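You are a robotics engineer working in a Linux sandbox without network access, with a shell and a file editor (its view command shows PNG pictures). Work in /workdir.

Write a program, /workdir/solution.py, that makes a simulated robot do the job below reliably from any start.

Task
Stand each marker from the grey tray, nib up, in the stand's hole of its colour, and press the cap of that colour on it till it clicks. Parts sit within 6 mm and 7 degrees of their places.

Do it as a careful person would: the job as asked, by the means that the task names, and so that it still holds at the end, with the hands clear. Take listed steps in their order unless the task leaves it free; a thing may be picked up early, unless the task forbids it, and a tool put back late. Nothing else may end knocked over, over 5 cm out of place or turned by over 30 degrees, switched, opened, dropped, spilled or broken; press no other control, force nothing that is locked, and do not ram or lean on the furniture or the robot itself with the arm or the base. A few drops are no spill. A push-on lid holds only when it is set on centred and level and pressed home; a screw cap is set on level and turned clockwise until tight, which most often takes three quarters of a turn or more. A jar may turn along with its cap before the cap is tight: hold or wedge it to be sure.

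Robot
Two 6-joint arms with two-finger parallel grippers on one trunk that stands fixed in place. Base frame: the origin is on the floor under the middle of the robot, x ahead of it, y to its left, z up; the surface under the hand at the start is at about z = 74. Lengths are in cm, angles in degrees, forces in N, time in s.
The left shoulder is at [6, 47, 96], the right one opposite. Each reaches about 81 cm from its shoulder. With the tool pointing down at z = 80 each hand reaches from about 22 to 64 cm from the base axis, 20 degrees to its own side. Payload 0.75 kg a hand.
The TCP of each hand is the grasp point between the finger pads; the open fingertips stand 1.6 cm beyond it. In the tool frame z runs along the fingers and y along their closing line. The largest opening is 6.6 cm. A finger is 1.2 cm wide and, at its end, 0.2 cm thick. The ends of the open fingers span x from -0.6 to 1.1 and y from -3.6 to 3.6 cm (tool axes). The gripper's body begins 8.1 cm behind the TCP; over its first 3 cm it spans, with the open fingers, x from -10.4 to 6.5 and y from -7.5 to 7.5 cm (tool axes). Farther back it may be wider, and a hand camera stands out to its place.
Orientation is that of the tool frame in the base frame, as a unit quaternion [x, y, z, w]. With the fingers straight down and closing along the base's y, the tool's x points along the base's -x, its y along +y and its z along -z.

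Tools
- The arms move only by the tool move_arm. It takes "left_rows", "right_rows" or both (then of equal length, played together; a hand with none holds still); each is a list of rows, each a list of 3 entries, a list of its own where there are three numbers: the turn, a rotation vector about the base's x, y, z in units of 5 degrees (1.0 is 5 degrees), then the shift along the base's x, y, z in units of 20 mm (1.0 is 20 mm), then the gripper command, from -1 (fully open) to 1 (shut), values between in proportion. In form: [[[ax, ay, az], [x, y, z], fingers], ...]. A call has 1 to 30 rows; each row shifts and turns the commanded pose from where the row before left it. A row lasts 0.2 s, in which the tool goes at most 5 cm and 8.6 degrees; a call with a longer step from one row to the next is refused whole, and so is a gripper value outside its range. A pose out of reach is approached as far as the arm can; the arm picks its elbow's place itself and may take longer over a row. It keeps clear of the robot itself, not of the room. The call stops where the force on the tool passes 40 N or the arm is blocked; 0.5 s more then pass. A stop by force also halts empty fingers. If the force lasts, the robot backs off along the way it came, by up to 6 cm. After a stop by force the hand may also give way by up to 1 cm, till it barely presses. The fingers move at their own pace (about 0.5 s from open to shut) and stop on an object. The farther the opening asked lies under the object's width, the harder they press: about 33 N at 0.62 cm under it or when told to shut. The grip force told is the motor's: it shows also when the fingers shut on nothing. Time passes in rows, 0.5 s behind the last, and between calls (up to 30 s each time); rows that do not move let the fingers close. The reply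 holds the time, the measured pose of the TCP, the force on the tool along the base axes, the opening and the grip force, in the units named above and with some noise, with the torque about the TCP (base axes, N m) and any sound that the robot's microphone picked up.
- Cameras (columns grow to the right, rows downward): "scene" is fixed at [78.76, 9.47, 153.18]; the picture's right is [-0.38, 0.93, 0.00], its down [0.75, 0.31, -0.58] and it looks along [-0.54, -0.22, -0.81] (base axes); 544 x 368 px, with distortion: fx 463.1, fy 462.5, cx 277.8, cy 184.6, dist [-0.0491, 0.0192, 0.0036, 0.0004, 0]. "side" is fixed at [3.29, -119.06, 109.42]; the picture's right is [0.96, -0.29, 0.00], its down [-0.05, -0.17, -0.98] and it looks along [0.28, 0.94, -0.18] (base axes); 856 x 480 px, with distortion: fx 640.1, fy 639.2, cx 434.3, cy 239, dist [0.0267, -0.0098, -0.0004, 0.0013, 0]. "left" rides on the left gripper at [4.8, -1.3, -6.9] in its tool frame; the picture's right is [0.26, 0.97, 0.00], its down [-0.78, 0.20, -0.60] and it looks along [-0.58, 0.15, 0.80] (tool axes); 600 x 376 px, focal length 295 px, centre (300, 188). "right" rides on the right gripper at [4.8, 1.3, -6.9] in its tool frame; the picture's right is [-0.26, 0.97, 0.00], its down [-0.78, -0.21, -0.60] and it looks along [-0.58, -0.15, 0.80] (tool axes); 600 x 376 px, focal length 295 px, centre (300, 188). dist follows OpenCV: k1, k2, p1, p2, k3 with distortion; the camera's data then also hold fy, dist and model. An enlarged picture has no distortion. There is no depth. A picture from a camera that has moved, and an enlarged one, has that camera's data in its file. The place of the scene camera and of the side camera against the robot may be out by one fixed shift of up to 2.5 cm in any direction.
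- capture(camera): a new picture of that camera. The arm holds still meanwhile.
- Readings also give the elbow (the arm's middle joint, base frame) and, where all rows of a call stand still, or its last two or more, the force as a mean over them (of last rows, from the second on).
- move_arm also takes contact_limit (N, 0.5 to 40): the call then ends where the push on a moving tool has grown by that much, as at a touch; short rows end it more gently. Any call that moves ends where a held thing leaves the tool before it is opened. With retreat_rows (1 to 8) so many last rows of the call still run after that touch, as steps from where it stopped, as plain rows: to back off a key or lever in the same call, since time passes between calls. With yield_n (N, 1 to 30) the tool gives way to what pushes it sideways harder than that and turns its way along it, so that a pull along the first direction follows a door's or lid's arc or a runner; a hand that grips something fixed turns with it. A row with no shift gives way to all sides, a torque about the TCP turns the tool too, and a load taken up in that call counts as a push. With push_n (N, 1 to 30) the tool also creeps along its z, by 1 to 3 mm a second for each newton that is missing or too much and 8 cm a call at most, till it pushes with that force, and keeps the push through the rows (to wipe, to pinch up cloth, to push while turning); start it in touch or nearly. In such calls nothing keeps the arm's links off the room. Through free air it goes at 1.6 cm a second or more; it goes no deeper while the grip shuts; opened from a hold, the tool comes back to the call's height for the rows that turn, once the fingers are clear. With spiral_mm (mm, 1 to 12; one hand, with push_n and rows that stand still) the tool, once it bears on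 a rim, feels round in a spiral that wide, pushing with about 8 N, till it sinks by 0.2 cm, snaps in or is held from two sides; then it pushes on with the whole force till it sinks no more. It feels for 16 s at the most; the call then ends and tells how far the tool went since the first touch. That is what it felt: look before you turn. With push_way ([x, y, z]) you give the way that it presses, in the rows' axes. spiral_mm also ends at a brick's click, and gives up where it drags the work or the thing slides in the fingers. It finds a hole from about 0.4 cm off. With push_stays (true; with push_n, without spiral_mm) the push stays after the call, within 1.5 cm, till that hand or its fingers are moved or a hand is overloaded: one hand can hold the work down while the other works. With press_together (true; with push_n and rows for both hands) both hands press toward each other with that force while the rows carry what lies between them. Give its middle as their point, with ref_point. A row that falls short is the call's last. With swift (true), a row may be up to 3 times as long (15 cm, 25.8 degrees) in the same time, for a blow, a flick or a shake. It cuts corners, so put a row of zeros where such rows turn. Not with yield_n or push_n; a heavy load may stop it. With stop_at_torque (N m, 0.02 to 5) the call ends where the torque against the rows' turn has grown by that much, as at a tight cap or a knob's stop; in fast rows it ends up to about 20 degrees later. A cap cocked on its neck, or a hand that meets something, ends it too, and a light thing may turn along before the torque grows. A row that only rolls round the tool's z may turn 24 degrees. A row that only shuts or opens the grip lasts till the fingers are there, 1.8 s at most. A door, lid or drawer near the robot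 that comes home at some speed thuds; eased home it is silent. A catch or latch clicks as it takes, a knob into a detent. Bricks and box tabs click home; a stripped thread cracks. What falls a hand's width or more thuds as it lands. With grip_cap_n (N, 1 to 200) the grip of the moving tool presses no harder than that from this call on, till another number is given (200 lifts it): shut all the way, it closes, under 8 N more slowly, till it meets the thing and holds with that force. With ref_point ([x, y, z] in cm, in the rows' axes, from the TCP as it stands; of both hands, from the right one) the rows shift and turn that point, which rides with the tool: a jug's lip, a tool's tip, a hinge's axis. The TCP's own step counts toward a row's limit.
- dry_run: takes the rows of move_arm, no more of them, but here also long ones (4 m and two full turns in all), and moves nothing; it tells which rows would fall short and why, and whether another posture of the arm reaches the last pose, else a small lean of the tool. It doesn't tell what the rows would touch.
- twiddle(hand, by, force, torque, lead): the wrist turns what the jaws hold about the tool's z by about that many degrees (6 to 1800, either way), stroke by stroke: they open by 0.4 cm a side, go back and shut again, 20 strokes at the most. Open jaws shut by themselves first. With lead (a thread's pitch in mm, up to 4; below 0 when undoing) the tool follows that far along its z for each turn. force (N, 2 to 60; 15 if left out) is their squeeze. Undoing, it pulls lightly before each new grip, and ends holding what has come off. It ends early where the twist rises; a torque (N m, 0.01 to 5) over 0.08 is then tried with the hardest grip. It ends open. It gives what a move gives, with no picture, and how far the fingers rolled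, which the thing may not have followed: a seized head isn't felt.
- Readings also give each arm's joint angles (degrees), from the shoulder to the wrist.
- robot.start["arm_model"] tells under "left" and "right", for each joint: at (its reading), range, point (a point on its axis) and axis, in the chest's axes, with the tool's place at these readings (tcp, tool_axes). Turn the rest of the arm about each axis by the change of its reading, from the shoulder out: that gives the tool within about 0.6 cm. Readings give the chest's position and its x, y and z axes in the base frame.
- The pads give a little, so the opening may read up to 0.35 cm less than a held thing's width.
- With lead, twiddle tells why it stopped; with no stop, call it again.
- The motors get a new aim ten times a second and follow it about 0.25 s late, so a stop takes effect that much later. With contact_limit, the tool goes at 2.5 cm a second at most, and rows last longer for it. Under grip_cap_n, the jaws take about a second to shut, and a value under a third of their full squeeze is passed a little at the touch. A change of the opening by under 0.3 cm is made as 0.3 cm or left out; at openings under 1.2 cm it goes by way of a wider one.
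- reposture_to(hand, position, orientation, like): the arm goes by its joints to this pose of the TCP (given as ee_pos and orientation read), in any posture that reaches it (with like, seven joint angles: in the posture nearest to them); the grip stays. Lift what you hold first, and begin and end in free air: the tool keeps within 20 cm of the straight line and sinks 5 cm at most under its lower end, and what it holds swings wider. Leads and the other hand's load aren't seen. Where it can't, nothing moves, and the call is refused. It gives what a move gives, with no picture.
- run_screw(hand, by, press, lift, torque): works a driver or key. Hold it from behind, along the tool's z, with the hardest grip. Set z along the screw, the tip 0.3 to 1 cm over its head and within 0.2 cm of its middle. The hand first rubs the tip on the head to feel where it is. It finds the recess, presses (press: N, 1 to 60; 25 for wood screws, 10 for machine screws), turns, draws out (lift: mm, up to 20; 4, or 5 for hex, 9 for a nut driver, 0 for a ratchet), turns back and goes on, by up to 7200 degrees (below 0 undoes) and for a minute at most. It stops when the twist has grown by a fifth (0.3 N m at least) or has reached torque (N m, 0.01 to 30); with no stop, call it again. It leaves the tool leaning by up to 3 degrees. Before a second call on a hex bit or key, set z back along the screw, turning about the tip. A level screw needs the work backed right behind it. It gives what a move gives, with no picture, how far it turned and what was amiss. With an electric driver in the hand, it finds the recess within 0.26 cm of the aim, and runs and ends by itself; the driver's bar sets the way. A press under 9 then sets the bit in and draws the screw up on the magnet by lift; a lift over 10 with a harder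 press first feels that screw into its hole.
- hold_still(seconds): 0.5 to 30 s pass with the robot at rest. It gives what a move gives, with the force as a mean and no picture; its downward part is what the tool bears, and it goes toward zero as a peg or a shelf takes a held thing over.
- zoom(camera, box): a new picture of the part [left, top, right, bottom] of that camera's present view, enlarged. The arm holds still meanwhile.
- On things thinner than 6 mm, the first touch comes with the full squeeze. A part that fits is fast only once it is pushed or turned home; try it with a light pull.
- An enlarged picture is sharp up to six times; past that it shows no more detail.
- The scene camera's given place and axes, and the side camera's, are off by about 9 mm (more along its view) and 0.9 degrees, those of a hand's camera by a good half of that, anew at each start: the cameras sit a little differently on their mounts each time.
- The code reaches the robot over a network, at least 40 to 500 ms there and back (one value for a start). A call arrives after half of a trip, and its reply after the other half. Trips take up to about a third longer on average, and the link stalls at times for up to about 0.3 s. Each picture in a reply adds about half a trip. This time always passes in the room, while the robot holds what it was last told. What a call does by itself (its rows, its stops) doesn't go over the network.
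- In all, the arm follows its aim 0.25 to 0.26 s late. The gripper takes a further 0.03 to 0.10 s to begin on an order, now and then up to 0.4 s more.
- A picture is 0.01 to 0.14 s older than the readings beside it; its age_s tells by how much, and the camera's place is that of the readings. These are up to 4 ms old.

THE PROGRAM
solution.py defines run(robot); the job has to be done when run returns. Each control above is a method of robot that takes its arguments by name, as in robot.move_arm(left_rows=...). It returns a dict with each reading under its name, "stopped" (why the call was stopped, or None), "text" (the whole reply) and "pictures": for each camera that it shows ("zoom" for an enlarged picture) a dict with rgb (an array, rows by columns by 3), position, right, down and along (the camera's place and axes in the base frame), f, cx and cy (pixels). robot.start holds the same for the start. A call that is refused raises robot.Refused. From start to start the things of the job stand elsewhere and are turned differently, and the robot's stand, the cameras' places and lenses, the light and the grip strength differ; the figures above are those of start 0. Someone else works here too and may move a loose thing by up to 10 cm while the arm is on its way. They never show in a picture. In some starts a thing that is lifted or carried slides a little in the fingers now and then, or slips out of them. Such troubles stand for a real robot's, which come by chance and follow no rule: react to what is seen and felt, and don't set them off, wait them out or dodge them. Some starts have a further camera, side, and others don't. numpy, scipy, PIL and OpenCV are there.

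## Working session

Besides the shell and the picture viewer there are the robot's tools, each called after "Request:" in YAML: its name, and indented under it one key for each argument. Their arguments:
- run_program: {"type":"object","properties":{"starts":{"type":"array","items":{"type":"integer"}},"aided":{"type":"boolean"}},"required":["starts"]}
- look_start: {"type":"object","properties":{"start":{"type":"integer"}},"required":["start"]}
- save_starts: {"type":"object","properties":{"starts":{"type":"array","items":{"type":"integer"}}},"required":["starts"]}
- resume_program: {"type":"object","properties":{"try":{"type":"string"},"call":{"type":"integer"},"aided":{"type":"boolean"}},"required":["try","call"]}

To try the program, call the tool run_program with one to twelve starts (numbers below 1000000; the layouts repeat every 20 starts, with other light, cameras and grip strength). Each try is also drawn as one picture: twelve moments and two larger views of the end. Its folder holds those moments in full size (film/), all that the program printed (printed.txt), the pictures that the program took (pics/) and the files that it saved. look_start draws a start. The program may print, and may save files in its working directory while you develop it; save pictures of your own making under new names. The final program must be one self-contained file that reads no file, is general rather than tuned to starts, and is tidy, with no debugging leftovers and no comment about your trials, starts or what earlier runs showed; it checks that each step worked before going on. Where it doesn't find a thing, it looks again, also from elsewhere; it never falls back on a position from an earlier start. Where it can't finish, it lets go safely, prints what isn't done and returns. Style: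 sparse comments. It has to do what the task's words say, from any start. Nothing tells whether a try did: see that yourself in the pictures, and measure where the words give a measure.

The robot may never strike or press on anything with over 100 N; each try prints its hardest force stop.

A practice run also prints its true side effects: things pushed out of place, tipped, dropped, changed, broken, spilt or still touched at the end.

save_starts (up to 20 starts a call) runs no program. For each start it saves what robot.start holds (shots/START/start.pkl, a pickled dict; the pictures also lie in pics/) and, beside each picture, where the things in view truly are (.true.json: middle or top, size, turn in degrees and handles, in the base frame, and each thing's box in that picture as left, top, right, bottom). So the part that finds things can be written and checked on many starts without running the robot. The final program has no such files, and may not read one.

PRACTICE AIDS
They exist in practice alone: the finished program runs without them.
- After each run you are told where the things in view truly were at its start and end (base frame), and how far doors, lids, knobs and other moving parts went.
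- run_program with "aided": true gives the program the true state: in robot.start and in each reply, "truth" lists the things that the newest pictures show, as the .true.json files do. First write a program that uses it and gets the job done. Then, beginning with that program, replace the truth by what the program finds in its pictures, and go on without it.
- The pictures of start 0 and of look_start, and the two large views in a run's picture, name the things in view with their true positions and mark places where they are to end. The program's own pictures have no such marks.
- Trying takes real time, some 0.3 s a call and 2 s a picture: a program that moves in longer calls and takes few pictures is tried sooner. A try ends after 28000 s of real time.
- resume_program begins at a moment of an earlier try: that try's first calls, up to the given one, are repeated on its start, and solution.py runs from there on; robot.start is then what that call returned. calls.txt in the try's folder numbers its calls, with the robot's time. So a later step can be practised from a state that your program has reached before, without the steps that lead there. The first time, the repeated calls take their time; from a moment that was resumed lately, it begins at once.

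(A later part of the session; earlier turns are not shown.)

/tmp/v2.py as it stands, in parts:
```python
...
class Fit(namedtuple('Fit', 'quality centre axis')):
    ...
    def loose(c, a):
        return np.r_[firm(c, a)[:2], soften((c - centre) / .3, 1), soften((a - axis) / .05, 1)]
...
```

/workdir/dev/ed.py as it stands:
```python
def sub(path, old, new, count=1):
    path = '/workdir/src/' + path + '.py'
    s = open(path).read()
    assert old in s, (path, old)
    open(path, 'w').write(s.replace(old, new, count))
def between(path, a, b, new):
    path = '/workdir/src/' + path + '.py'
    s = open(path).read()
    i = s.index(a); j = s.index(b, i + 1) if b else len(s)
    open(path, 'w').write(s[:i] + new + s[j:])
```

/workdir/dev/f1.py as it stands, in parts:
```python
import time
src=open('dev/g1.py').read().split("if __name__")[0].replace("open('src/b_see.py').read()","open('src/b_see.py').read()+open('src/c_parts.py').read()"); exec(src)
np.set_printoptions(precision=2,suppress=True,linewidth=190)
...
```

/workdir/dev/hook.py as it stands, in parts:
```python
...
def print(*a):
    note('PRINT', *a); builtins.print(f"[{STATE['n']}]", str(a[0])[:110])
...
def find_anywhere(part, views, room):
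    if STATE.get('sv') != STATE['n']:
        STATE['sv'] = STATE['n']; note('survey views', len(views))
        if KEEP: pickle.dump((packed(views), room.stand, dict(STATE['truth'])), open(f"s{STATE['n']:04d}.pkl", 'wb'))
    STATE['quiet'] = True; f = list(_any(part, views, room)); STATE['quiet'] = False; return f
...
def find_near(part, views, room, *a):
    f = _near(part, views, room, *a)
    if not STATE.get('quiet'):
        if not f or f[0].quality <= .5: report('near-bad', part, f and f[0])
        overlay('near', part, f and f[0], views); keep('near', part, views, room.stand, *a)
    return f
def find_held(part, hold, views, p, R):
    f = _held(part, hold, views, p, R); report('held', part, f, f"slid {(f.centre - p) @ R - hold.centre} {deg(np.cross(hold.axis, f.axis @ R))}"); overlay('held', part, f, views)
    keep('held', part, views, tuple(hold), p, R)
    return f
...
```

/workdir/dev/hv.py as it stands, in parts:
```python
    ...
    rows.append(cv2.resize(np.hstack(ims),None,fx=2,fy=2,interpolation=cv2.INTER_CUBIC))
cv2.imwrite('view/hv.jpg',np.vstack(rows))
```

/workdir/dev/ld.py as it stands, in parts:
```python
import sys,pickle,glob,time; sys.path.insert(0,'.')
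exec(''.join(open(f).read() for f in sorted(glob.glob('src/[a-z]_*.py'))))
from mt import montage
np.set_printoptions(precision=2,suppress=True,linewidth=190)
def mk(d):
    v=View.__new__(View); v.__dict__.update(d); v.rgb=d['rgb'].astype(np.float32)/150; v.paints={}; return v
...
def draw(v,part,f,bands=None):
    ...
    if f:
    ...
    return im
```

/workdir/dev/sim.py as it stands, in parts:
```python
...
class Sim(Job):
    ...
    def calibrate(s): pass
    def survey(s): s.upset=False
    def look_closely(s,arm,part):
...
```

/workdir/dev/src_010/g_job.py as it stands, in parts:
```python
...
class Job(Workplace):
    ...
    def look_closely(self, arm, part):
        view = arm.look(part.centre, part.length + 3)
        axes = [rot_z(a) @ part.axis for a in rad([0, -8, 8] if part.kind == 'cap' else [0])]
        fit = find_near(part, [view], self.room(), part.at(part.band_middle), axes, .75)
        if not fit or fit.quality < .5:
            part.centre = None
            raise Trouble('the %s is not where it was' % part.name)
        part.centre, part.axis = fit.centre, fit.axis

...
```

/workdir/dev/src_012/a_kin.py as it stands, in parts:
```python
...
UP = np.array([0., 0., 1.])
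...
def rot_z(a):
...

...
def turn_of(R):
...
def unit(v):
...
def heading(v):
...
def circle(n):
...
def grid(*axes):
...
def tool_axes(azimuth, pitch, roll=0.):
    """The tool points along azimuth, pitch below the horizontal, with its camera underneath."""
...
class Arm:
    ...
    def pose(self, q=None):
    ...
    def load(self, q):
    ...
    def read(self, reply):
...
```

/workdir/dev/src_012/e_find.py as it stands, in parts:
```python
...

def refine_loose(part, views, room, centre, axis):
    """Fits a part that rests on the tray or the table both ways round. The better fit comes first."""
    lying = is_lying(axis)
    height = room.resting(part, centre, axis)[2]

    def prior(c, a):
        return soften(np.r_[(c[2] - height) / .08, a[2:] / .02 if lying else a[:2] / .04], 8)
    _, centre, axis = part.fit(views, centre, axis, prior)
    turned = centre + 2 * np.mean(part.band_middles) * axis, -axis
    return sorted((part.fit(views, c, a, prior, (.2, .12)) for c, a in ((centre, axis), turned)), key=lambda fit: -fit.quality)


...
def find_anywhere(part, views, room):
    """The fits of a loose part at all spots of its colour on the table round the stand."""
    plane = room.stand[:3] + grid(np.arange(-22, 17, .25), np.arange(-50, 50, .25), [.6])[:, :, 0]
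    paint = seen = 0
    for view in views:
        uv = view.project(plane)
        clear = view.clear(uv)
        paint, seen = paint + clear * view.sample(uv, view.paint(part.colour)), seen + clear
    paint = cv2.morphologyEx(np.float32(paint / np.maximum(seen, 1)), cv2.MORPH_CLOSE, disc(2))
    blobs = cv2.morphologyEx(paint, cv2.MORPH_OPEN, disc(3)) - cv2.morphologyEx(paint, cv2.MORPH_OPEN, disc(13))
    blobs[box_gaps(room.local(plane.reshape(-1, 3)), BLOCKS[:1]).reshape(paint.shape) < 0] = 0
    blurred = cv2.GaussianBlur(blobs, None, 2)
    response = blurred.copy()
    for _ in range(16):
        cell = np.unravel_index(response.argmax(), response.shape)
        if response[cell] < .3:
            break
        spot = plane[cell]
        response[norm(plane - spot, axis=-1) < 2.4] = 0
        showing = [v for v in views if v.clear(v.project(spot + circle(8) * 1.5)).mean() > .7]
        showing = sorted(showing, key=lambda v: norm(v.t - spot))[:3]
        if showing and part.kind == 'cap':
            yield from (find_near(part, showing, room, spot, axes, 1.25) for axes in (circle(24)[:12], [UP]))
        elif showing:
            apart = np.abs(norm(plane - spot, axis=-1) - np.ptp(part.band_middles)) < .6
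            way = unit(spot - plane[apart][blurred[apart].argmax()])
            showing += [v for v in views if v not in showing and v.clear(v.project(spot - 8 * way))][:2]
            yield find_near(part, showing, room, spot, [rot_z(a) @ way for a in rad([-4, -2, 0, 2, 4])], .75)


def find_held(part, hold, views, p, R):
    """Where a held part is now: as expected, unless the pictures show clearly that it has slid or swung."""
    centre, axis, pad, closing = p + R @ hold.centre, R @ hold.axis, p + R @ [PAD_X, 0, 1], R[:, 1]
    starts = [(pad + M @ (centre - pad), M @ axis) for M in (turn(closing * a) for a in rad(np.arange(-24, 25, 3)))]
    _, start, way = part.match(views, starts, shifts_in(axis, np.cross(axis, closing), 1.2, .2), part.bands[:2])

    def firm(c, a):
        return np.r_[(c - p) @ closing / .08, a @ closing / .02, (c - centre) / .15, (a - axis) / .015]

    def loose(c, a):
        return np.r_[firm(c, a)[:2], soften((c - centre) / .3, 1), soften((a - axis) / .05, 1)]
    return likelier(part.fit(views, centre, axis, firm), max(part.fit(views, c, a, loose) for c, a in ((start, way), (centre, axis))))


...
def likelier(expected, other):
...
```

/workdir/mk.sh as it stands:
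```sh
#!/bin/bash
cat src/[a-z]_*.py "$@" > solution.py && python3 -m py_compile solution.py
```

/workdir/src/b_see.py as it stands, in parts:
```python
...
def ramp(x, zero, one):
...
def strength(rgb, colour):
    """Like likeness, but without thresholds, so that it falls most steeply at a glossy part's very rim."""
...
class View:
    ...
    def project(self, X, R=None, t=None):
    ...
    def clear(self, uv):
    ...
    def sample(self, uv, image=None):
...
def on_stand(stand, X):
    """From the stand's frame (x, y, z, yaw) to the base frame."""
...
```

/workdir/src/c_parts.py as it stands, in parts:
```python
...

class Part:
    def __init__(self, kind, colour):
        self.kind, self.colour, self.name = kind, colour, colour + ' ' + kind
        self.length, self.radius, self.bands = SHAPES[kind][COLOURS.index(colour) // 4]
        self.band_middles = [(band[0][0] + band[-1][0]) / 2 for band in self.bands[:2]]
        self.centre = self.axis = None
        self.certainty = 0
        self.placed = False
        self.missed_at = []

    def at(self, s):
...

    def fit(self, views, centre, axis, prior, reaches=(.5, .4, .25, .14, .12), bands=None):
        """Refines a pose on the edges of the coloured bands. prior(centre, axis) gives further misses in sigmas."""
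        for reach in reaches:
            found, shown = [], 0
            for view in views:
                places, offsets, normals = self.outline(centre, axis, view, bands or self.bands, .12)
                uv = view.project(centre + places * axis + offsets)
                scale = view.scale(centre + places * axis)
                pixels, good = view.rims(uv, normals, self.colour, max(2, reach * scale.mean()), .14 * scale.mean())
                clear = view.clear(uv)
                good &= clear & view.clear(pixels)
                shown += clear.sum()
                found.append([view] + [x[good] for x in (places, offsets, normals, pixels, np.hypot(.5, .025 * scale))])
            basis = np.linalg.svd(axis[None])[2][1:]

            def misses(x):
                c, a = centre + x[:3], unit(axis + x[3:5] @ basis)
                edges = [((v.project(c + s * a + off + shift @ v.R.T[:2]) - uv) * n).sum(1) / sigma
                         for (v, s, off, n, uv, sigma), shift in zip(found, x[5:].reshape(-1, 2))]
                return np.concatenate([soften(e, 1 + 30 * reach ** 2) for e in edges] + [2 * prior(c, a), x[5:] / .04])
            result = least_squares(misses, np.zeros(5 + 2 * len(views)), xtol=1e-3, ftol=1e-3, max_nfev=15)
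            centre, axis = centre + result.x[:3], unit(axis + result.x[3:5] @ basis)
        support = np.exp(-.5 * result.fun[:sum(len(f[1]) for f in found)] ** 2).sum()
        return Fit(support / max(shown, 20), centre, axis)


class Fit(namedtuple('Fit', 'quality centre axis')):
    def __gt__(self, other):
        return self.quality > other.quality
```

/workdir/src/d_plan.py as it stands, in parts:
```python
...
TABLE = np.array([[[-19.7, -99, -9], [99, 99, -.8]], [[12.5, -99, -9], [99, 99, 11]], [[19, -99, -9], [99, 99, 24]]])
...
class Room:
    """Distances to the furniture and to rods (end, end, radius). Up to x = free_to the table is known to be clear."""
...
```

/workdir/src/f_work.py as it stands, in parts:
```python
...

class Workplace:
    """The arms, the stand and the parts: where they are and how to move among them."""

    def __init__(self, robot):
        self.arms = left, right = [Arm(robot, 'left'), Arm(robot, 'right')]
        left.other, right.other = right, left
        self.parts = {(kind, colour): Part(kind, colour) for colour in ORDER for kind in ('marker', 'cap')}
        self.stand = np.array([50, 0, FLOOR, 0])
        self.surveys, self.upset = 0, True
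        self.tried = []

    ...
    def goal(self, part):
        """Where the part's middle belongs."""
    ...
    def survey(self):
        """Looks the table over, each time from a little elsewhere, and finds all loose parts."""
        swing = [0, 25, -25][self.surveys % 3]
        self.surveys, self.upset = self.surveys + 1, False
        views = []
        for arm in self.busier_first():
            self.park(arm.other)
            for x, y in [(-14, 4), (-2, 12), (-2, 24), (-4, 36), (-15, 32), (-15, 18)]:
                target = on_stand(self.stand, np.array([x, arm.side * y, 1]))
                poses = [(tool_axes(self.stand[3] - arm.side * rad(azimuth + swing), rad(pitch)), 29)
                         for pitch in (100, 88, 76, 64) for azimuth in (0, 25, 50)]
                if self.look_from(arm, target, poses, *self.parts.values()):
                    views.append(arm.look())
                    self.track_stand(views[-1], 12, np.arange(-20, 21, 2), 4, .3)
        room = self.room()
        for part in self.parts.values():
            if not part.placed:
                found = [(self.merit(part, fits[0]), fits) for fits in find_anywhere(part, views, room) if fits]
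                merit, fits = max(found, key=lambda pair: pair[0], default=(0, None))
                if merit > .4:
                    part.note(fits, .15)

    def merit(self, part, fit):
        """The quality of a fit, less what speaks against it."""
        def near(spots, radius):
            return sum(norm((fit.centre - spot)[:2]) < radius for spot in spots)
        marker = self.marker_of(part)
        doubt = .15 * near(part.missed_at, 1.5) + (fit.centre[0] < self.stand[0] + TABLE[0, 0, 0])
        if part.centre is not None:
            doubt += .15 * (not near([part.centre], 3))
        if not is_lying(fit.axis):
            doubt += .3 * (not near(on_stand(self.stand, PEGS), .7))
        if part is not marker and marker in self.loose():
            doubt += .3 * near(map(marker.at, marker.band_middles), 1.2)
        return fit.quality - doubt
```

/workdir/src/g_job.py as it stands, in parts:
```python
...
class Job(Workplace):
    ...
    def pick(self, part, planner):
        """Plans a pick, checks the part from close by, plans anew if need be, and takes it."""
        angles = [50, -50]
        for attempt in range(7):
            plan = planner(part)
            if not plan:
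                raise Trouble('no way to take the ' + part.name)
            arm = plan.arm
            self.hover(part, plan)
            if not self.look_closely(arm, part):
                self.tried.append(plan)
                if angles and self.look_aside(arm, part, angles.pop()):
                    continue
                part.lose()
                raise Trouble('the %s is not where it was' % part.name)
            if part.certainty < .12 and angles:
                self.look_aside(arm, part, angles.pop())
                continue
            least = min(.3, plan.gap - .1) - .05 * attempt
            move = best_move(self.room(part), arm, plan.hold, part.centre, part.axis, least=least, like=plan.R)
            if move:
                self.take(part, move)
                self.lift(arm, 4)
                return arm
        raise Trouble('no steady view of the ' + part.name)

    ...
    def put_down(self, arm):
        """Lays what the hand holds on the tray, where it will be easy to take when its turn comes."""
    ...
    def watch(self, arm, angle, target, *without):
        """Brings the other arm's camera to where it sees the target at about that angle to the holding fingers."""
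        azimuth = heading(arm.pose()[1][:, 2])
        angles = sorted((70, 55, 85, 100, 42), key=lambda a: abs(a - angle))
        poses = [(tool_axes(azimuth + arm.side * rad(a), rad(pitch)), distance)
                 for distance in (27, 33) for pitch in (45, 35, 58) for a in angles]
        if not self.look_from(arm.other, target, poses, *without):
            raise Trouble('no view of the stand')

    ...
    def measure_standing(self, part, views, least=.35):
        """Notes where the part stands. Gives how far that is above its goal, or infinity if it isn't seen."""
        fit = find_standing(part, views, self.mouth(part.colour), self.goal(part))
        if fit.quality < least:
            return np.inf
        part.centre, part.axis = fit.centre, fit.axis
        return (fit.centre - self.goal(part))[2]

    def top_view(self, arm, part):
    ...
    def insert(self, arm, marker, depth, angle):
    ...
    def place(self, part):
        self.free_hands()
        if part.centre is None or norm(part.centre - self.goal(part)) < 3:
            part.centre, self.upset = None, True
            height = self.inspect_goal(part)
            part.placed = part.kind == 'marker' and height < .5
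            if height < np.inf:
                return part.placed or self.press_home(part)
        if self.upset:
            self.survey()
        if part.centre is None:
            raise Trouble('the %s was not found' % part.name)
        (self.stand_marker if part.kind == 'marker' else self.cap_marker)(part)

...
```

```bash
cd /workdir && cat > /tmp/e4.py <<'EOF'
import sys; sys.path.insert(0, '/workdir/dev')
from ed import *
between('c_parts', '    def fit(self', '        for reach in reaches', '''    def nib_shown(self, views, centre, axis):
        """From 0 to 1: how clearly a speck of colour shows where a marker's nib should be."""
        patch = grid(self.length / 2 - np.arange(.1, .6, .15), np.arange(-6, 7) * .09)
        contrasts = [0]
        for view in views if self.kind == 'marker' else []:
            uv = view.project(centre + patch @ [axis, unit(np.cross(axis, view.t - centre))])
            if view.clear(uv).all():
                paint = strength(view.sample(uv), self.colour)
                contrasts.append(np.sort(paint[:, 4:9].max(1) - paint[:, [0, -1]].max(1))[-2:].mean())
        return max(contrasts)

    def fit(self, views, centre, axis, prior, reaches=(.5, .4, .25, .14, .12), bands=None):
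        """Refines a pose on the edges of the coloured bands. prior(centre, axis) gives further misses in sigmas."""
        camera_error = np.tile([.04, .04, .2 if len(views) > 1 else .02], len(views))
''')
sub('c_parts', "shift @ v.R.T[:2]", "v.R @ shift")
sub('c_parts', "x[5:].reshape(-1, 2)", "x[5:].reshape(-1, 3)")
sub('c_parts', "x[5:] / .04", "x[5:] / camera_error")
sub('c_parts', "5 + 2 * len(views)", "5 + 3 * len(views)")
sub('e_find', '''    return sorted((part.fit(views, c, a, prior, (.2, .12)) for c, a in ((centre, axis), turned)), key=lambda fit: -fit.quality)
''', '''    fits = [part.fit(views, c, a, prior, (.2, .12)) for c, a in ((centre, axis), turned)]
    return sorted((Fit(quality + .4 * part.nib_shown(views, c, a), c, a) for quality, c, a in fits), reverse=True)
''')
sub('c_parts', '''    def __gt__(self, other):
        return self.quality > other.quality
''', '''    def __lt__(self, other):
        return self.quality < other.quality

    def __gt__(self, other):
        return self.quality > other.quality
''')
sub('g_job', '''        if fit.quality < least:
            return np.inf
        part.centre, part.axis = fit.centre, fit.axis
        return (fit.centre - self.goal(part))[2]
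''', '''        height = (fit.centre - self.goal(part))[2]
        if fit.quality < least or height < -.5:
            return np.inf
        part.centre, part.axis = fit.centre, fit.axis
        return height
''')
sub('c_parts', "        self.placed = False\n", "        self.carried = self.placed = False\n")
sub('g_job', '''            if move:
                return move
            self.put_down(arm)
''', '''            if move:
                part.carried = True
                return move
            self.put_down(arm)
''')
sub('g_job', "        if part.centre is None or norm(part.centre - self.goal(part)) < 3:", "        if part.carried and (part.centre is None or norm(part.centre - self.goal(part)) < 3):")
sub('g_job', '''        if self.upset:
            self.survey()
''', '''        if self.upset or part.centre is None:
            self.survey()
''')
sub('g_job', "            part.centre, self.upset = None, True\n", "            part.centre = None\n")
sub('g_job', '''        azimuth = heading(arm.pose()[1][:, 2])
        angles = sorted((70, 55, 85, 100, 42), key=lambda a: abs(a - angle))
        poses = [(tool_axes(azimuth + arm.side * rad(a), rad(pitch)), distance)
                 for distance in (27, 33) for pitch in (45, 35, 58) for a in angles]
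''', '''        azimuth, last = heading(arm.pose()[1][:, 2]), arm.other.pose()[1]
        angles = sorted((70, 55, 85, 100, 42), key=lambda a: abs(a - angle))
        poses = [(tool_axes(azimuth + arm.side * rad(a), rad(pitch)), distance)
                 for distance in (27, 33) for pitch in (45, 35, 58) for a in angles]
        poses.sort(key=lambda pose: norm(turn_of(pose[0] @ last.T)) < rad(7))
''')
sub('g_job', '''"""Brings the other arm's camera to where it sees the target at about that angle to the holding fingers."""''', '''"""Brings the other arm's camera to a new place that shows the target at about that angle to the holding fingers."""''')
EOF
python3 /tmp/e4.py; cat dev/sv2.py; git status 2>/dev/null | head -1; ls runs/013*/s0*.pkl | wc -l
```

```text
exec(open('dev/ld.py').read())
from multiprocessing import Pool
def one(fn):
  D,stand,T=pickle.load(open(fn,'rb')); V=[mk(d) for d in D]; room=Room(stand,[]); t0=time.time(); out=[]
  W=Workplace.__new__(Workplace); W.stand=stand; W.parts={(k,c):Part(k,c) for c in ORDER for k in('marker','cap')}
  T={(n.split()[-1],n.split()[0]):t for n,t in T.items()}; E=[]
  for k,p in W.parts.items():
    t=T.get(k)
    if not t or t['centre'][2]>79: p.placed=True; continue
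    found=[(W.merit(p,f[0]),f) for f in find_anywhere(p,V,room) if f]
    m,f=max(found,key=lambda x:x[0],default=(0,None))
    if m<=.4: out.append(f'{p.name} NONE({m:.2f})'); continue
    p.note(f,.3); e=norm(p.centre-t['centre'])
    dy=deg(wrap(heading(p.axis)-rad(t['yaw']+(90 if p.kind=='marker' else 0)))) if t['tilt']>45 else deg(np.arccos(p.axis[2]))
    if e>1 or abs(dy)>8 or m<.5: out.append(f'{p.name} m{m:.2f} e{e:.1f} d{dy:.0f} z{p.axis[2]:.1f}')
  return f"{fn[5:]} {len(V)}v {time.time()-t0:.0f}s "+'; '.join(out)
if __name__=='__main__':
  for l in Pool(2).imap(one,sys.argv[1:]): print(l,flush=True)
20
```

```bash
cd /workdir && cat > /tmp/e5.py <<'EOF'
import sys; sys.path.insert(0, '/workdir/dev')
from ed import *
between('c_parts', "\n\nclass Fit(", None, "")
sub('c_parts', "\n\nclass Part:", "\nFit = namedtuple('Fit', 'quality centre axis')\n\n\ndef quality_of(fit):\n    return fit.quality\n\n\nclass Part:")
sub('e_find', "for quality, c, a in fits), reverse=True)", "for quality, c, a in fits), key=quality_of)[::-1]")
sub('e_find', "    return likelier(part.fit(views, centre, axis, firm), max(part.fit(views, c, a, loose) for c, a in ((start, way), (centre, axis))))",
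 "    slid = max(part.fit(views, start, way, loose), part.fit(views, centre, axis, loose), key=quality_of)\n    return likelier(part.fit(views, centre, axis, firm), slid)")
EOF
python3 /tmp/e5.py; sed -i "s/p.note(f,.3); e=/p.note(f,.3); E.append((p.kind=='marker',m,f[0].quality-f[1].quality)); e=/; s/  return f\"{fn\[5:\]} {len(V)}v {time.time()-t0:.0f}s \"/  E=np.array(E)\n  return f\"{fn[5:]} {len(V)}v {time.time()-t0:.0f}s merit {E[:,1].min():.2f} markermargin {min(E[E[:,0]>0,2],default=9):.2f} \"/" dev/sv2.py; time python3 dev/sv2.py runs/013*/s0*.pkl runs/012*/s0*.pkl | cut -c1-260
```

```text
013_start40/s0072.pkl 12v 11s merit 0.56 markermargin 0.09 green cap m0.56 e0.1 d-175 z-0.0
013_start41/s0074.pkl 12v 10s merit 0.58 markermargin 0.08 blue cap m0.80 e0.2 d43 z0.0; green cap m0.58 e0.2 d178 z-0.0; black cap NONE(0.34); purple cap m0.77 e0.2 d70 z0.0
013_start42/s0070.pkl 12v 11s merit 0.67 markermargin 0.16 
013_start42/s0577.pkl 12v 1s merit 0.72 markermargin 0.16 orange cap m0.83 e0.5 d90 z0.0; yellow cap m0.82 e0.5 d86 z-0.0
013_start43/s0072.pkl 12v 10s merit 0.51 markermargin 0.14 red cap m0.92 e0.6 d87 z-0.0; green cap m0.72 e0.6 d178 z-0.0; purple cap m0.51 e0.5 d-173 z0.0
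013_start43/s0221.pkl 12v 8s merit 0.53 markermargin 0.18 black cap m0.60 e0.5 d176 z-0.0; purple cap m0.53 e0.8 d177 z0.0
013_start44/s0072.pkl 12v 11s merit 0.58 markermargin 0.22 blue marker m0.87 e1.0 d0 z-0.0; green cap m0.58 e0.8 d-176 z0.0; black cap m0.66 e0.7 d-179 z-0.0; pink marker m0.80 e1.0 d-0 z0.0; pink cap m0.92 e1.0 d3 z0.0; orange cap m0.77 e1.0 d5 z-0.0
013_start44/s0447.pkl 12v 3s merit 0.68 markermargin 0.19 purple cap m0.68 e0.8 d-88 z-0.0; pink marker m0.79 e1.1 d-0 z-0.0; orange marker m0.71 e1.0 d0 z-0.0; orange cap m0.76 e1.1 d6 z-0.0; yellow cap m0.78 e1.1 d6 z-0.0
013_start45/s0070.pkl 12v 12s merit 0.58 markermargin 0.19 blue cap m0.77 e0.2 d88 z0.0; green cap m0.58 e0.1 d-177 z0.0; purple cap m0.61 e0.3 d-176 z-0.0
013_start46/s0070.pkl 12v 11s merit 0.56 markermargin 0.06 blue cap m0.69 e0.3 d178 z-0.0; green cap m0.56 e0.5 d-179 z0.0; black cap m0.61 e0.5 d176 z-0.0
013_start47/s0071.pkl 12v 12s merit 0.59 markermargin 0.21 green cap m0.59 e0.4 d176 z-0.0; black cap m0.67 e0.4 d-178 z-0.0; purple cap m0.74 e0.5 d-178 z-0.0
013_start47/s0410.pkl 12v 4s merit 0.58 markermargin 0.19 purple cap m0.58 e0.4 d-92 z-0.0; pink cap m0.79 e0.5 d-67 z0.0; orange cap m0.83 e0.3 d-83 z-0.0
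013_start47/s0604.pkl 12v 1s merit 0.77 markermargin 0.31 orange cap m0.83 e0.3 d-85 z-0.0
013_start48/s0072.pkl 12v 12s merit 0.52 markermargin 0.11 green cap m0.52 e0.5 d176 z0.0
013_start48/s0331.pkl 12v 6s merit 0.54 markermargin 0.10 black cap m0.54 e0.6 d174 z0.0; purple cap m0.65 e0.5 d-174 z-0.0
013_start49/s0070.pkl 12v 12s merit 0.63 markermargin 0.22 purple cap m0.68 e0.3 d-173 z0.0
013_start50/s0070.pkl 12v 11s merit 0.52 markermargin 0.22 red cap m0.83 e0.6 d25 z-0.0; blue cap m0.74 e0.6 d23 z-0.0; black cap m0.52 e0.5 d-177 z-0.0; purple cap m0.72 e0.5 d25 z0.0; pink cap m0.82 e0.6 d24 z0.0; yellow cap m0.76 e0.8 d-15 z0.0
013_start50/s0224.pkl 12v 9s merit 0.49 markermargin 0.17 blue cap m0.64 e0.6 d-93 z0.0; green cap m0.72 e0.7 d-178 z-0.0; black cap m0.58 e0.7 d-176 z-0.0; purple cap m0.67 e0.6 d90 z-0.0; pink cap m0.78 e0.4 d89 z-0.0; orange cap m0.49 e0.8 d-173 z0.0; yello
013_start51/s0072.pkl 12v 12s merit 0.41 markermargin 0.17 blue cap m0.85 e0.6 d87 z-0.0; green cap m0.68 e0.7 d177 z-0.0; black cap m0.41 e0.4 d30 z-0.0; purple cap m0.63 e0.5 d-174 z0.0; orange cap m0.76 e1.0 d3 z-0.0
013_start51/s0328.pkl 12v 5s merit 0.55 markermargin 0.20 black cap m0.58 e0.7 d166 z0.0; purple cap m0.55 e0.6 d-173 z-0.0
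012_start12/s0070.pkl 12v 11s merit 0.61 markermargin 0.17 green cap m0.69 e0.3 d-177 z0.0; black cap m0.73 e0.3 d-96 z0.0; purple cap m0.61 e0.2 d-173 z0.0; orange cap m0.80 e0.3 d-176 z-0.0
012_start12/s0418.pkl 12v 3s merit 0.64 markermargin 0.36 
012_start12/s0514.pkl 12v 2s merit 0.86 markermargin 0.27 pink cap m0.90 e0.1 d87 z-0.0
012_start13/s0070.pkl 12v 13s merit 0.73 markermargin 0.25 
012_start15/s0073.pkl 12v 12s merit 0.55 markermargin 0.08 
012_start15/s0285.pkl 12v 7s merit 0.52 markermargin 0.06 green cap m0.63 e0.4 d123 z-0.0
012_start16/s0070.pkl 12v 13s merit 0.63 markermargin 0.27 green cap m0.68 e0.7 d176 z0.0
012_start17/s0072.pkl 12v 12s merit 0.53 markermargin 0.13 green cap m0.53 e0.6 d-180 z-0.0; black cap m0.68 e0.8 d-178 z-0.0; purple cap m0.79 e0.5 d88 z0.0
012_start17/s0490.pkl 12v 2s merit 0.80 markermargin 0.24 
012_start17/s0536.pkl 12v 2s merit 0.82 markermargin 0.24 yellow cap m0.83 e0.5 d-174 z-0.0
012_start17/s0630.pkl 12v 1s merit 0.81 markermargin 0.26 orange cap m0.81 e0.5 d-87 z-0.0
012_start18/s0070.pkl 12v 11s merit 0.67 markermargin 0.31 green cap m0.67 e0.6 d-89 z0.0
012_start19/s0070.pkl 12v 11s merit 0.63 markermargin 0.17 green cap m0.71 e0.5 d-92 z-0.0
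012_start25/s0070.pkl 12v 11s merit 0.71 markermargin 0.33 blue cap m0.82 e0.3 d88 z0.0
012_start25/s0543.pkl 12v 1s merit 0.87 markermargin 0.43 orange cap m0.87 e0.4 d90 z-0.0; yellow cap m0.91 e0.5 d83 z-0.0
012_start26/s0070.pkl 12v 11s merit 0.70 markermargin 0.30 black marker NONE(0.35)
012_start26/s0308.pkl 12v 7s merit 0.67 markermargin 0.33 black cap m0.67 e0.5 d-178 z0.0; purple cap m0.75 e0.6 d-170 z-0.0
real	2m35.439s
user	5m1.334s
sys	0m1.035s
```

```bash
cd /workdir && grep -h "survey black" runs/013_start41/log.txt runs/013_start51/log.txt runs/012_start26/log.txt | cut -c1-150; cat > /tmp/d2.py <<'EOF'
exec(open('dev/ld.py').read())
c=open('src/c_parts.py').read()
import itertools
ims=[]
for fn,key in [('013_start41/s0074',('cap','black')),('013_start51/s0072',('cap','black')),('012_start26/s0070',('marker','black'))]:
    D,stand,T=pickle.load(open(f'runs/{fn}.pkl','rb')); V=[mk(d) for d in D]; room=Room(stand,[]); T={(n.split()[-1],n.split()[0]):t for n,t in T.items()}; t=T[key]
    for z in ('.02','.2'):
        exec(c.replace('.2 if len(views) > 1 else .02',z)); p=Part(*key)
        F=sorted([f[0] for f in find_anywhere(p,V,room) if f],key=quality_of)[::-1]
        print(fn,z,[(round(float(f.quality),2),f.centre-t['centre'],round(float(f.axis[2]))) for f in F[:3]])
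    X=np.array(t['centre']); S=sorted([v for v in V if v.clear(v.project(X))],key=lambda v:norm(v.t-X))[:3]; row=[]
    f=min(F,key=lambda f:norm(f.centre-X))
    for v in S:
        u=np.clip(v.project(X).astype(int),90,[510,286]); row.append(cv2.resize(draw(v,p,f)[u[1]-90:u[1]+90,u[0]-90:u[0]+90],(450,450),interpolation=cv2.INTER_CUBIC))
    ims.append(np.hstack(row+[np.zeros((450,450,3),np.uint8)]*(3-len(row))))
cv2.imwrite('view/hv.jpg',np.vstack(ims))
EOF
python3 /tmp/d2.py
```

```text
[74 215s] survey black marker q 0.57 c [46.76 16.69 75.23] yaw -0 tilt 90.7 | err [ 0.26 -0.31  0.03] tyaw -90.0 ttilt 90 cert 0.04 m 0.28
[74 215s] survey black cap q 0.68 c [ 35.1  -30.83  74.79] yaw 37 tilt 88.7 | err [-0.2  -0.33 -0.01] tyaw 41.0 ttilt 91 cert 0.01 m 0.04
[72 191s] survey black marker q 0.64 c [42.41 11.81 75.19] yaw -0 tilt 90.7 | err [ 0.91 -0.19 -0.01] tyaw -90.0 ttilt 90 cert 0.06 m 0.38
[328 761s] survey black cap q 0.55 c [ 42.33 -15.52  75.16] yaw 51 tilt 89.5 | err [ 0.83 -0.12 -0.04] tyaw -121.0 ttilt 91 cert 0.00 m 0.01
[70 186s] survey black cap q 0.85 c [46.08  3.35 75.38] yaw -131 tilt 89.3 | err [-0.42 -0.25  0.18] tyaw -130.0 ttilt 91 cert 0.01 m 0.05
[308 704s] survey black marker q 0.49 c [45.72 11.77 75.43] yaw 0 tilt 90.1 | err [-0.48 -0.23  0.23] tyaw -90.0 ttilt 90 cert 0.01 m 0.07
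[308 704s] survey black cap q 0.69 c [46.05  3.36 75.46] yaw -130 tilt 89.5 | err [-0.45 -0.24  0.26] tyaw -130.0 ttilt 91 cert 0.00 m 0.02
013_start41/s0074 .02 [(0.65, array([-0.2 , -0.33, -0.01]), 0), (0.65, array([-0.2 , -0.33, -0.01]), 0), (0.52, array([-2.75, 19.04,  0.97]), -1)]
013_start41/s0074 .2 [(0.65, array([-0.29, -0.34,  0.04]), 0), (0.65, array([-0.29, -0.34,  0.04]), 0), (0.49, array([-2.8 , 19.02,  0.97]), -1)]
013_start51/s0072 .02 [(0.73, array([-11.87,  12.71,  -0.37]), 0), (0.44, array([-11.46,   2.34,   0.52]), -1), (0.44, array([-11.51,   2.68,  -0.37]), 0)]
013_start51/s0072 .2 [(0.66, array([-11.8 ,  12.75,  -0.37]), 0), (0.45, array([-11.47,   2.68,  -0.38]), 0), (0.43, array([-11.52,  22.65,  -0.38]), 0)]
012_start26/s0070 .02 [(0.46, array([ 0.84, -5.41,  0.26]), 0), (0.36, array([ 0.92, -5.41,  0.25]), 0), (0.33, array([19.45, -7.39, -0.14]), 0)]
012_start26/s0070 .2 [(0.35, array([ 0.87, -5.56,  0.27]), 0), (0.35, array([ 0.96, -5.36,  0.25]), 0), (0.32, array([ -2.69, -11.08,   0.23]), 0)]
```

View /workdir/view/hv.jpg

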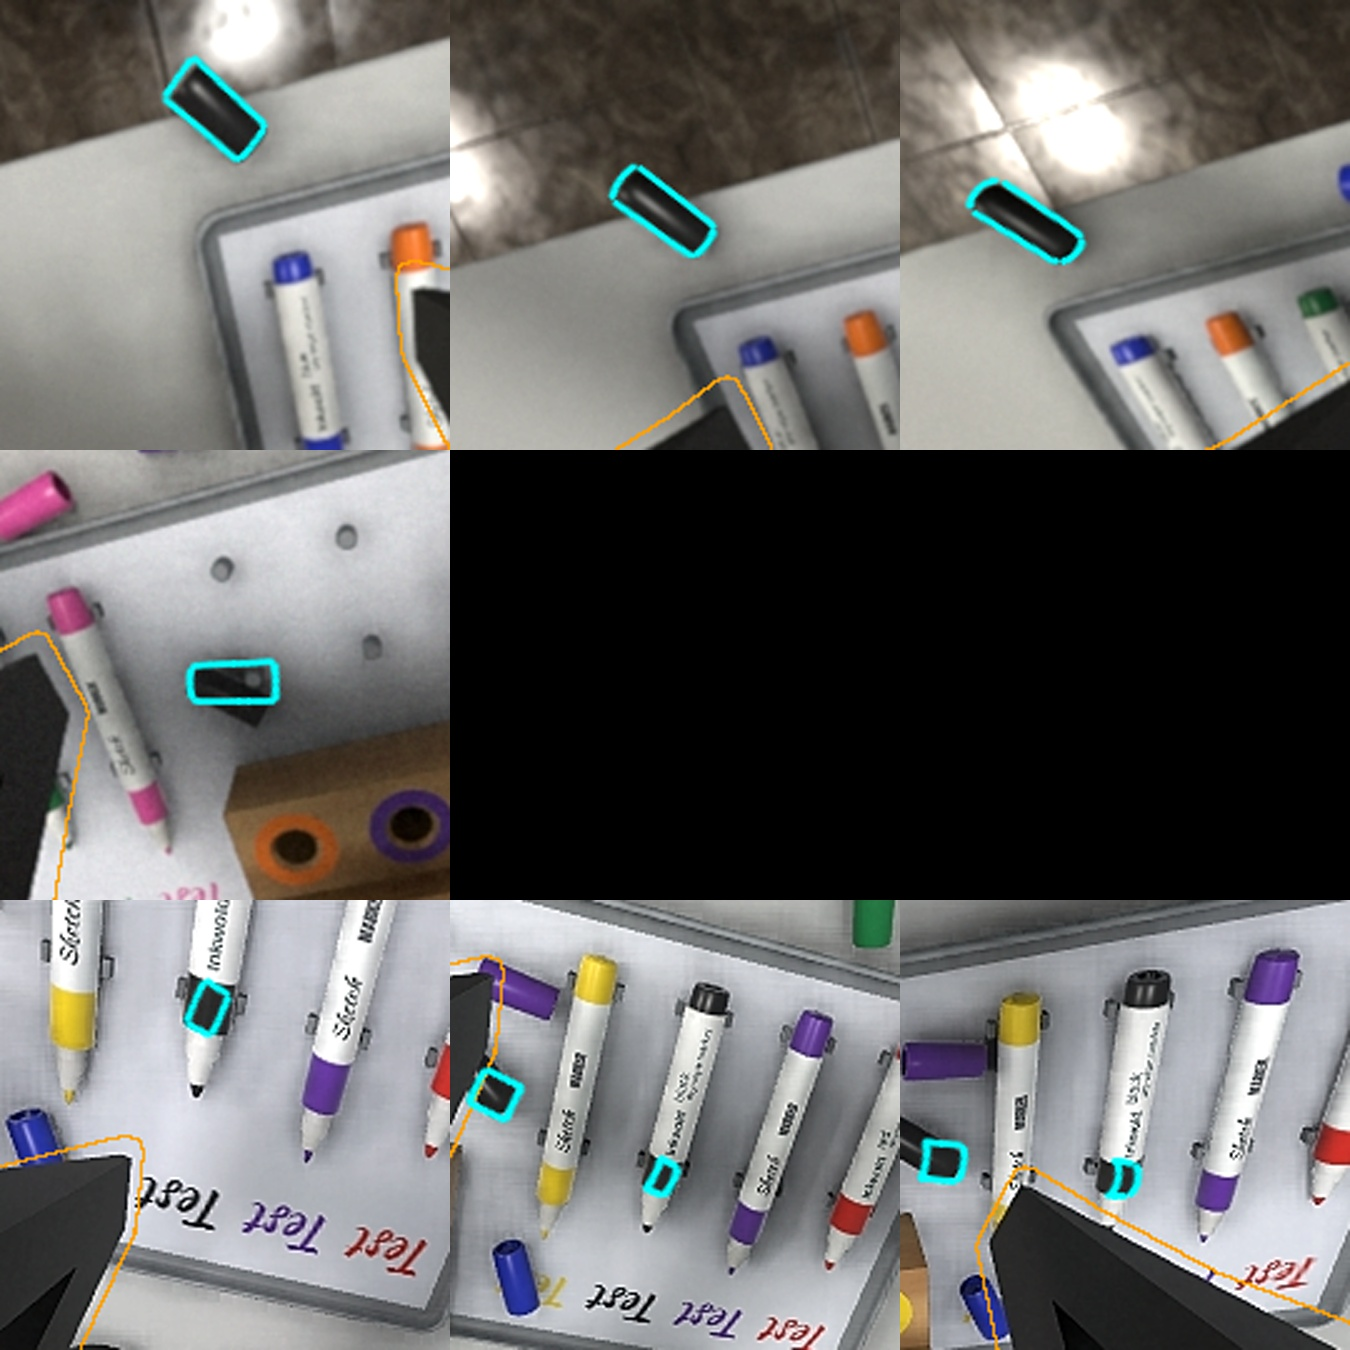

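```bash
cd /workdir && cat > /tmp/d3.py <<'EOF'
exec(open('dev/ld.py').read())
D,stand,T=pickle.load(open('runs/013_start51/s0072.pkl','rb')); V=[mk(d) for d in D]
X=np.array(T['black cap']['centre'])+[.8,0,0]; ims=[]
for v in V:
    im=draw(v,None,None); cv2.circle(im,tuple(np.clip(v.project(X),-999,999).astype(int).tolist()),25,(0,0,255),2); ims.append(cv2.resize(im,(450,282)))
# coverage map
cov=[]
for fn in sorted(glob.glob('runs/013*/s007*.pkl')):
    D,stand,T=pickle.load(open(fn,'rb')); V=[mk(d) for d in D]
    P=on_stand(stand,grid(np.arange(-18,8,3.),np.arange(-36,37,3.),[.7])[:,:,0])
    cov.append(sum(v.clear(v.project(P))*1 for v in V))
print(np.min(cov,0)); print(np.median(cov,0).astype(int))
cv2.imwrite('view/hv.jpg',np.vstack([np.hstack(ims[i:i+3]) for i in range(0,12,3)]))
EOF
python3 /tmp/d3.py
```

```text
[[2 2 2 2 3 3 3 2 2 2 3 3 2 3 3 2 2 2 3 3 2 2 2 2 2]
 [2 2 2 3 3 3 3 3 3 3 4 4 4 4 3 3 3 3 3 3 3 3 2 2 2]
 [4 3 2 3 3 2 2 3 3 2 2 3 4 4 2 3 3 3 2 3 2 3 2 1 3]
 [3 3 4 5 4 2 1 3 3 1 1 2 2 2 1 1 3 3 2 3 2 4 4 3 3]
 [3 4 4 4 4 4 4 4 4 3 2 3 3 3 2 2 4 4 4 4 4 5 4 3 3]
 [3 3 4 4 5 4 4 4 5 3 4 3 4 4 3 3 4 4 4 4 5 5 5 4 3]
 [3 4 4 4 3 4 4 3 4 5 3 4 5 4 4 4 4 3 4 4 3 3 4 5 2]
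 [2 4 4 3 3 4 3 3 3 3 3 3 3 2 4 3 3 2 3 3 3 3 4 4 3]
 [3 4 4 3 3 3 3 3 2 3 3 2 2 2 3 3 3 2 3 4 3 3 4 4 3]]
[[2 3 3 3 3 3 3 3 3 3 3 3 4 3 3 3 3 3 3 3 3 3 3 3 2]
 [3 3 3 3 3 4 4 4 4 4 4 4 4 4 4 4 4 4 4 4 3 3 3 4 3]
 [5 4 3 4 3 4 4 4 4 3 4 4 4 4 5 3 4 4 4 4 4 4 3 4 5]
 [5 4 5 5 5 4 3 4 4 3 3 3 3 3 3 3 5 4 3 4 4 5 5 5 5]
 [4 4 5 5 5 5 4 5 5 4 3 3 4 4 3 4 4 5 5 4 5 5 5 4 4]
 [4 4 5 5 5 4 4 5 6 5 4 5 6 5 4 5 6 5 4 4 5 5 5 4 4]
 [4 5 5 4 5 4 5 5 6 5 5 5 6 5 5 5 6 5 5 4 5 4 5 5 4]
 [3 4 4 3 3 4 4 4 5 5 5 4 4 4 5 5 5 4 4 4 3 4 4 5 3]
 [4 4 4 4 4 5 4 4 4 4 4 4 3 3 4 4 4 4 4 5 4 4 4 4 4]]
```

View /workdir/view/hv.jpg

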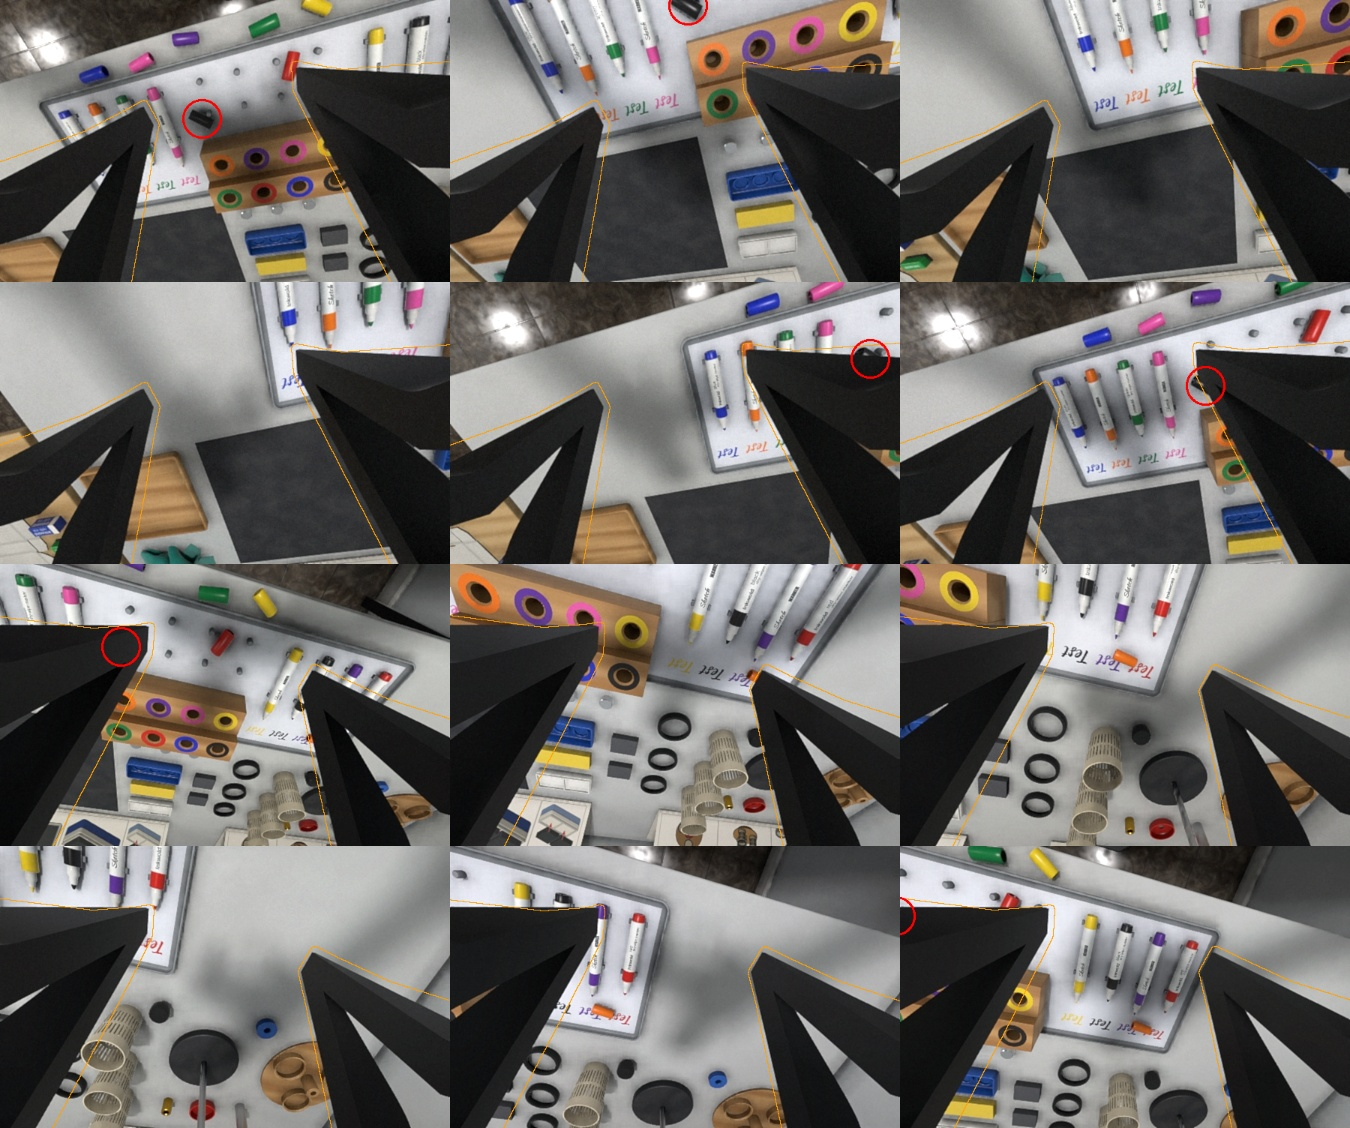

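```bash
cd /workdir && cat > /tmp/e6.py <<'EOF'
import sys; sys.path.insert(0, '/workdir/dev')
from ed import *
sub('f_work', "            for x, y in [(-14, 4), (-2, 12), (-2, 24), (-4, 36), (-15, 32), (-15, 18)]:", "            for x, y in SURVEY_VIEWS:")
sub('f_work', "\n\nclass Workplace:", "SURVEY_VIEWS = [(-14, 4), (-8, 10), (-2, 12), (-2, 24), (-4, 36), (-15, 32), (-8, 22), (-15, 18)]\n\n\nclass Workplace:")
sub('f_work', "doubt = .15 * near(part.missed_at, 1.5) + (fit.centre[0] < self.stand[0] + TABLE[0, 0, 0])",
    "doubt = .15 * near(part.missed_at, 1.5) + ramp(fit.centre[0] - self.stand[0] - TABLE[0, 0, 0], -.2, -1.5)")
between('e_find', "    blurred = cv2.GaussianBlur(blobs", "def find_held", '''    blurred = cv2.GaussianBlur(blobs, None, 2)
    for spot in peaks(plane, blurred, 16, .3):
        showing = [v for v in views if v.clear(v.project(spot + circle(8) * 1.5)).mean() > .7]
        showing = sorted(showing, key=lambda v: norm(v.t - spot))[:3]
        if showing and part.kind == 'cap':
            yield from (find_near(part, showing, room, spot, axes, 1.25) for axes in (circle(24)[:12], [UP]))
        elif showing:
            apart = np.abs(norm(plane - spot, axis=-1) - np.ptp(part.band_middles)) < .6
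            for foot in peaks(plane[apart], blurred[apart], 3, .05):
                more = [v for v in views if v not in showing and v.clear(v.project(foot))][:2]
                axes = [rot_z(a) @ unit(spot - foot) for a in rad([-4, -2, 0, 2, 4])]
                yield find_near(part, showing + more, room, spot, axes, .75)


''')
sub('e_find', "def refine_loose(", '''def peaks(places, values, count, least):
    """The places of the highest values, no two of them close together."""
    places, values = places.reshape(-1, 3), values.flatten()
    for _ in range(count):
        if values.max(initial=0) >= least:
            place = places[values.argmax()]
            values[norm(places - place, axis=1) < 2.4] = 0
            yield place


def refine_loose(''')
sub('g_job', '''        self.survey()
        for _, part in itertools''', '''        while self.surveys < 3 and len(self.loose()) < len(self.parts):
            self.survey()
        for _, part in itertools''')
EOF
python3 /tmp/e6.py; sed -i 's/if e>1 or abs(dy)>8 or m<.5/if e>1.4 or (abs(dy)>8 and p.kind=="marker") or m<.52/' dev/sv2.py; time python3 dev/sv2.py runs/013*/s0*.pkl runs/012*/s007*.pkl runs/012_start26/s0308.pkl | cut -c1-200
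```

```text
013_start40/s0072.pkl 12v 12s merit 0.56 markermargin 0.08 
013_start41/s0074.pkl 12v 11s merit 0.58 markermargin 0.11 
013_start42/s0070.pkl 12v 11s merit 0.63 markermargin 0.11 
013_start42/s0577.pkl 12v 1s merit 0.72 markermargin 0.16 
013_start43/s0072.pkl 12v 11s merit 0.51 markermargin 0.13 purple cap m0.51 e0.5 d-173 z0.0
013_start43/s0221.pkl 12v 9s merit 0.53 markermargin 0.19 
013_start44/s0072.pkl 12v 12s merit 0.58 markermargin 0.22 
013_start44/s0447.pkl 12v 4s merit 0.68 markermargin 0.19 
013_start45/s0070.pkl 12v 13s merit 0.58 markermargin 0.19 
013_start46/s0070.pkl 12v 12s merit 0.56 markermargin 0.06 
013_start47/s0071.pkl 12v 12s merit 0.59 markermargin 0.19 
013_start47/s0410.pkl 12v 4s merit 0.58 markermargin 0.19 
013_start47/s0604.pkl 12v 1s merit 0.77 markermargin 0.35 
013_start48/s0072.pkl 12v 11s merit 0.52 markermargin 0.11 green cap m0.52 e0.5 d176 z0.0
013_start48/s0331.pkl 12v 5s merit 0.54 markermargin 0.10 
013_start49/s0070.pkl 12v 11s merit 0.63 markermargin 0.22 
013_start50/s0070.pkl 12v 11s merit 0.52 markermargin 0.22 
013_start50/s0224.pkl 12v 8s merit 0.49 markermargin 0.17 orange cap m0.49 e0.8 d-173 z0.0
013_start51/s0072.pkl 12v 12s merit 0.41 markermargin 0.17 black cap m0.41 e0.4 d30 z-0.0
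013_start51/s0328.pkl 12v 5s merit 0.55 markermargin 0.20 
012_start12/s0070.pkl 12v 12s merit 0.61 markermargin 0.17 
012_start13/s0070.pkl 12v 12s merit 0.73 markermargin 0.25 
012_start15/s0073.pkl 12v 12s merit 0.55 markermargin 0.08 
012_start16/s0070.pkl 12v 12s merit 0.63 markermargin 0.27 
012_start17/s0072.pkl 12v 13s merit 0.53 markermargin 0.15 
012_start18/s0070.pkl 12v 12s merit 0.67 markermargin 0.31 
012_start19/s0070.pkl 12v 12s merit 0.63 markermargin 0.16 
012_start25/s0070.pkl 12v 14s merit 0.71 markermargin 0.33 
012_start26/s0070.pkl 12v 13s merit 0.70 markermargin 0.30 
012_start26/s0308.pkl 12v 8s merit 0.67 markermargin 0.33 
real	2m30.881s
user	4m56.200s
sys	0m0.885s
```

```bash
cd /workdir && sed -i 's/    def survey(s): s.upset=False/    def survey(s): s.upset=False; s.surveys+=1/' dev/sim.py && ./mk.sh dev/hook.py && timeout 300 python3 dev/sim.py 9
```

```text
9 [44.6 -1.5] 45s red r0.6/0 blu l0.2/end ->(0,26,180) blu l0.1/10 gre l0.1/20 bla l0.0/45 pur r0.4/end ->(0,-19,180) pur r0.2/20 pin l0.7/10 ora l2.0/-10a!0.13 ->(0,19,-150) ora l0.1/20 yel l0.4/0a
```

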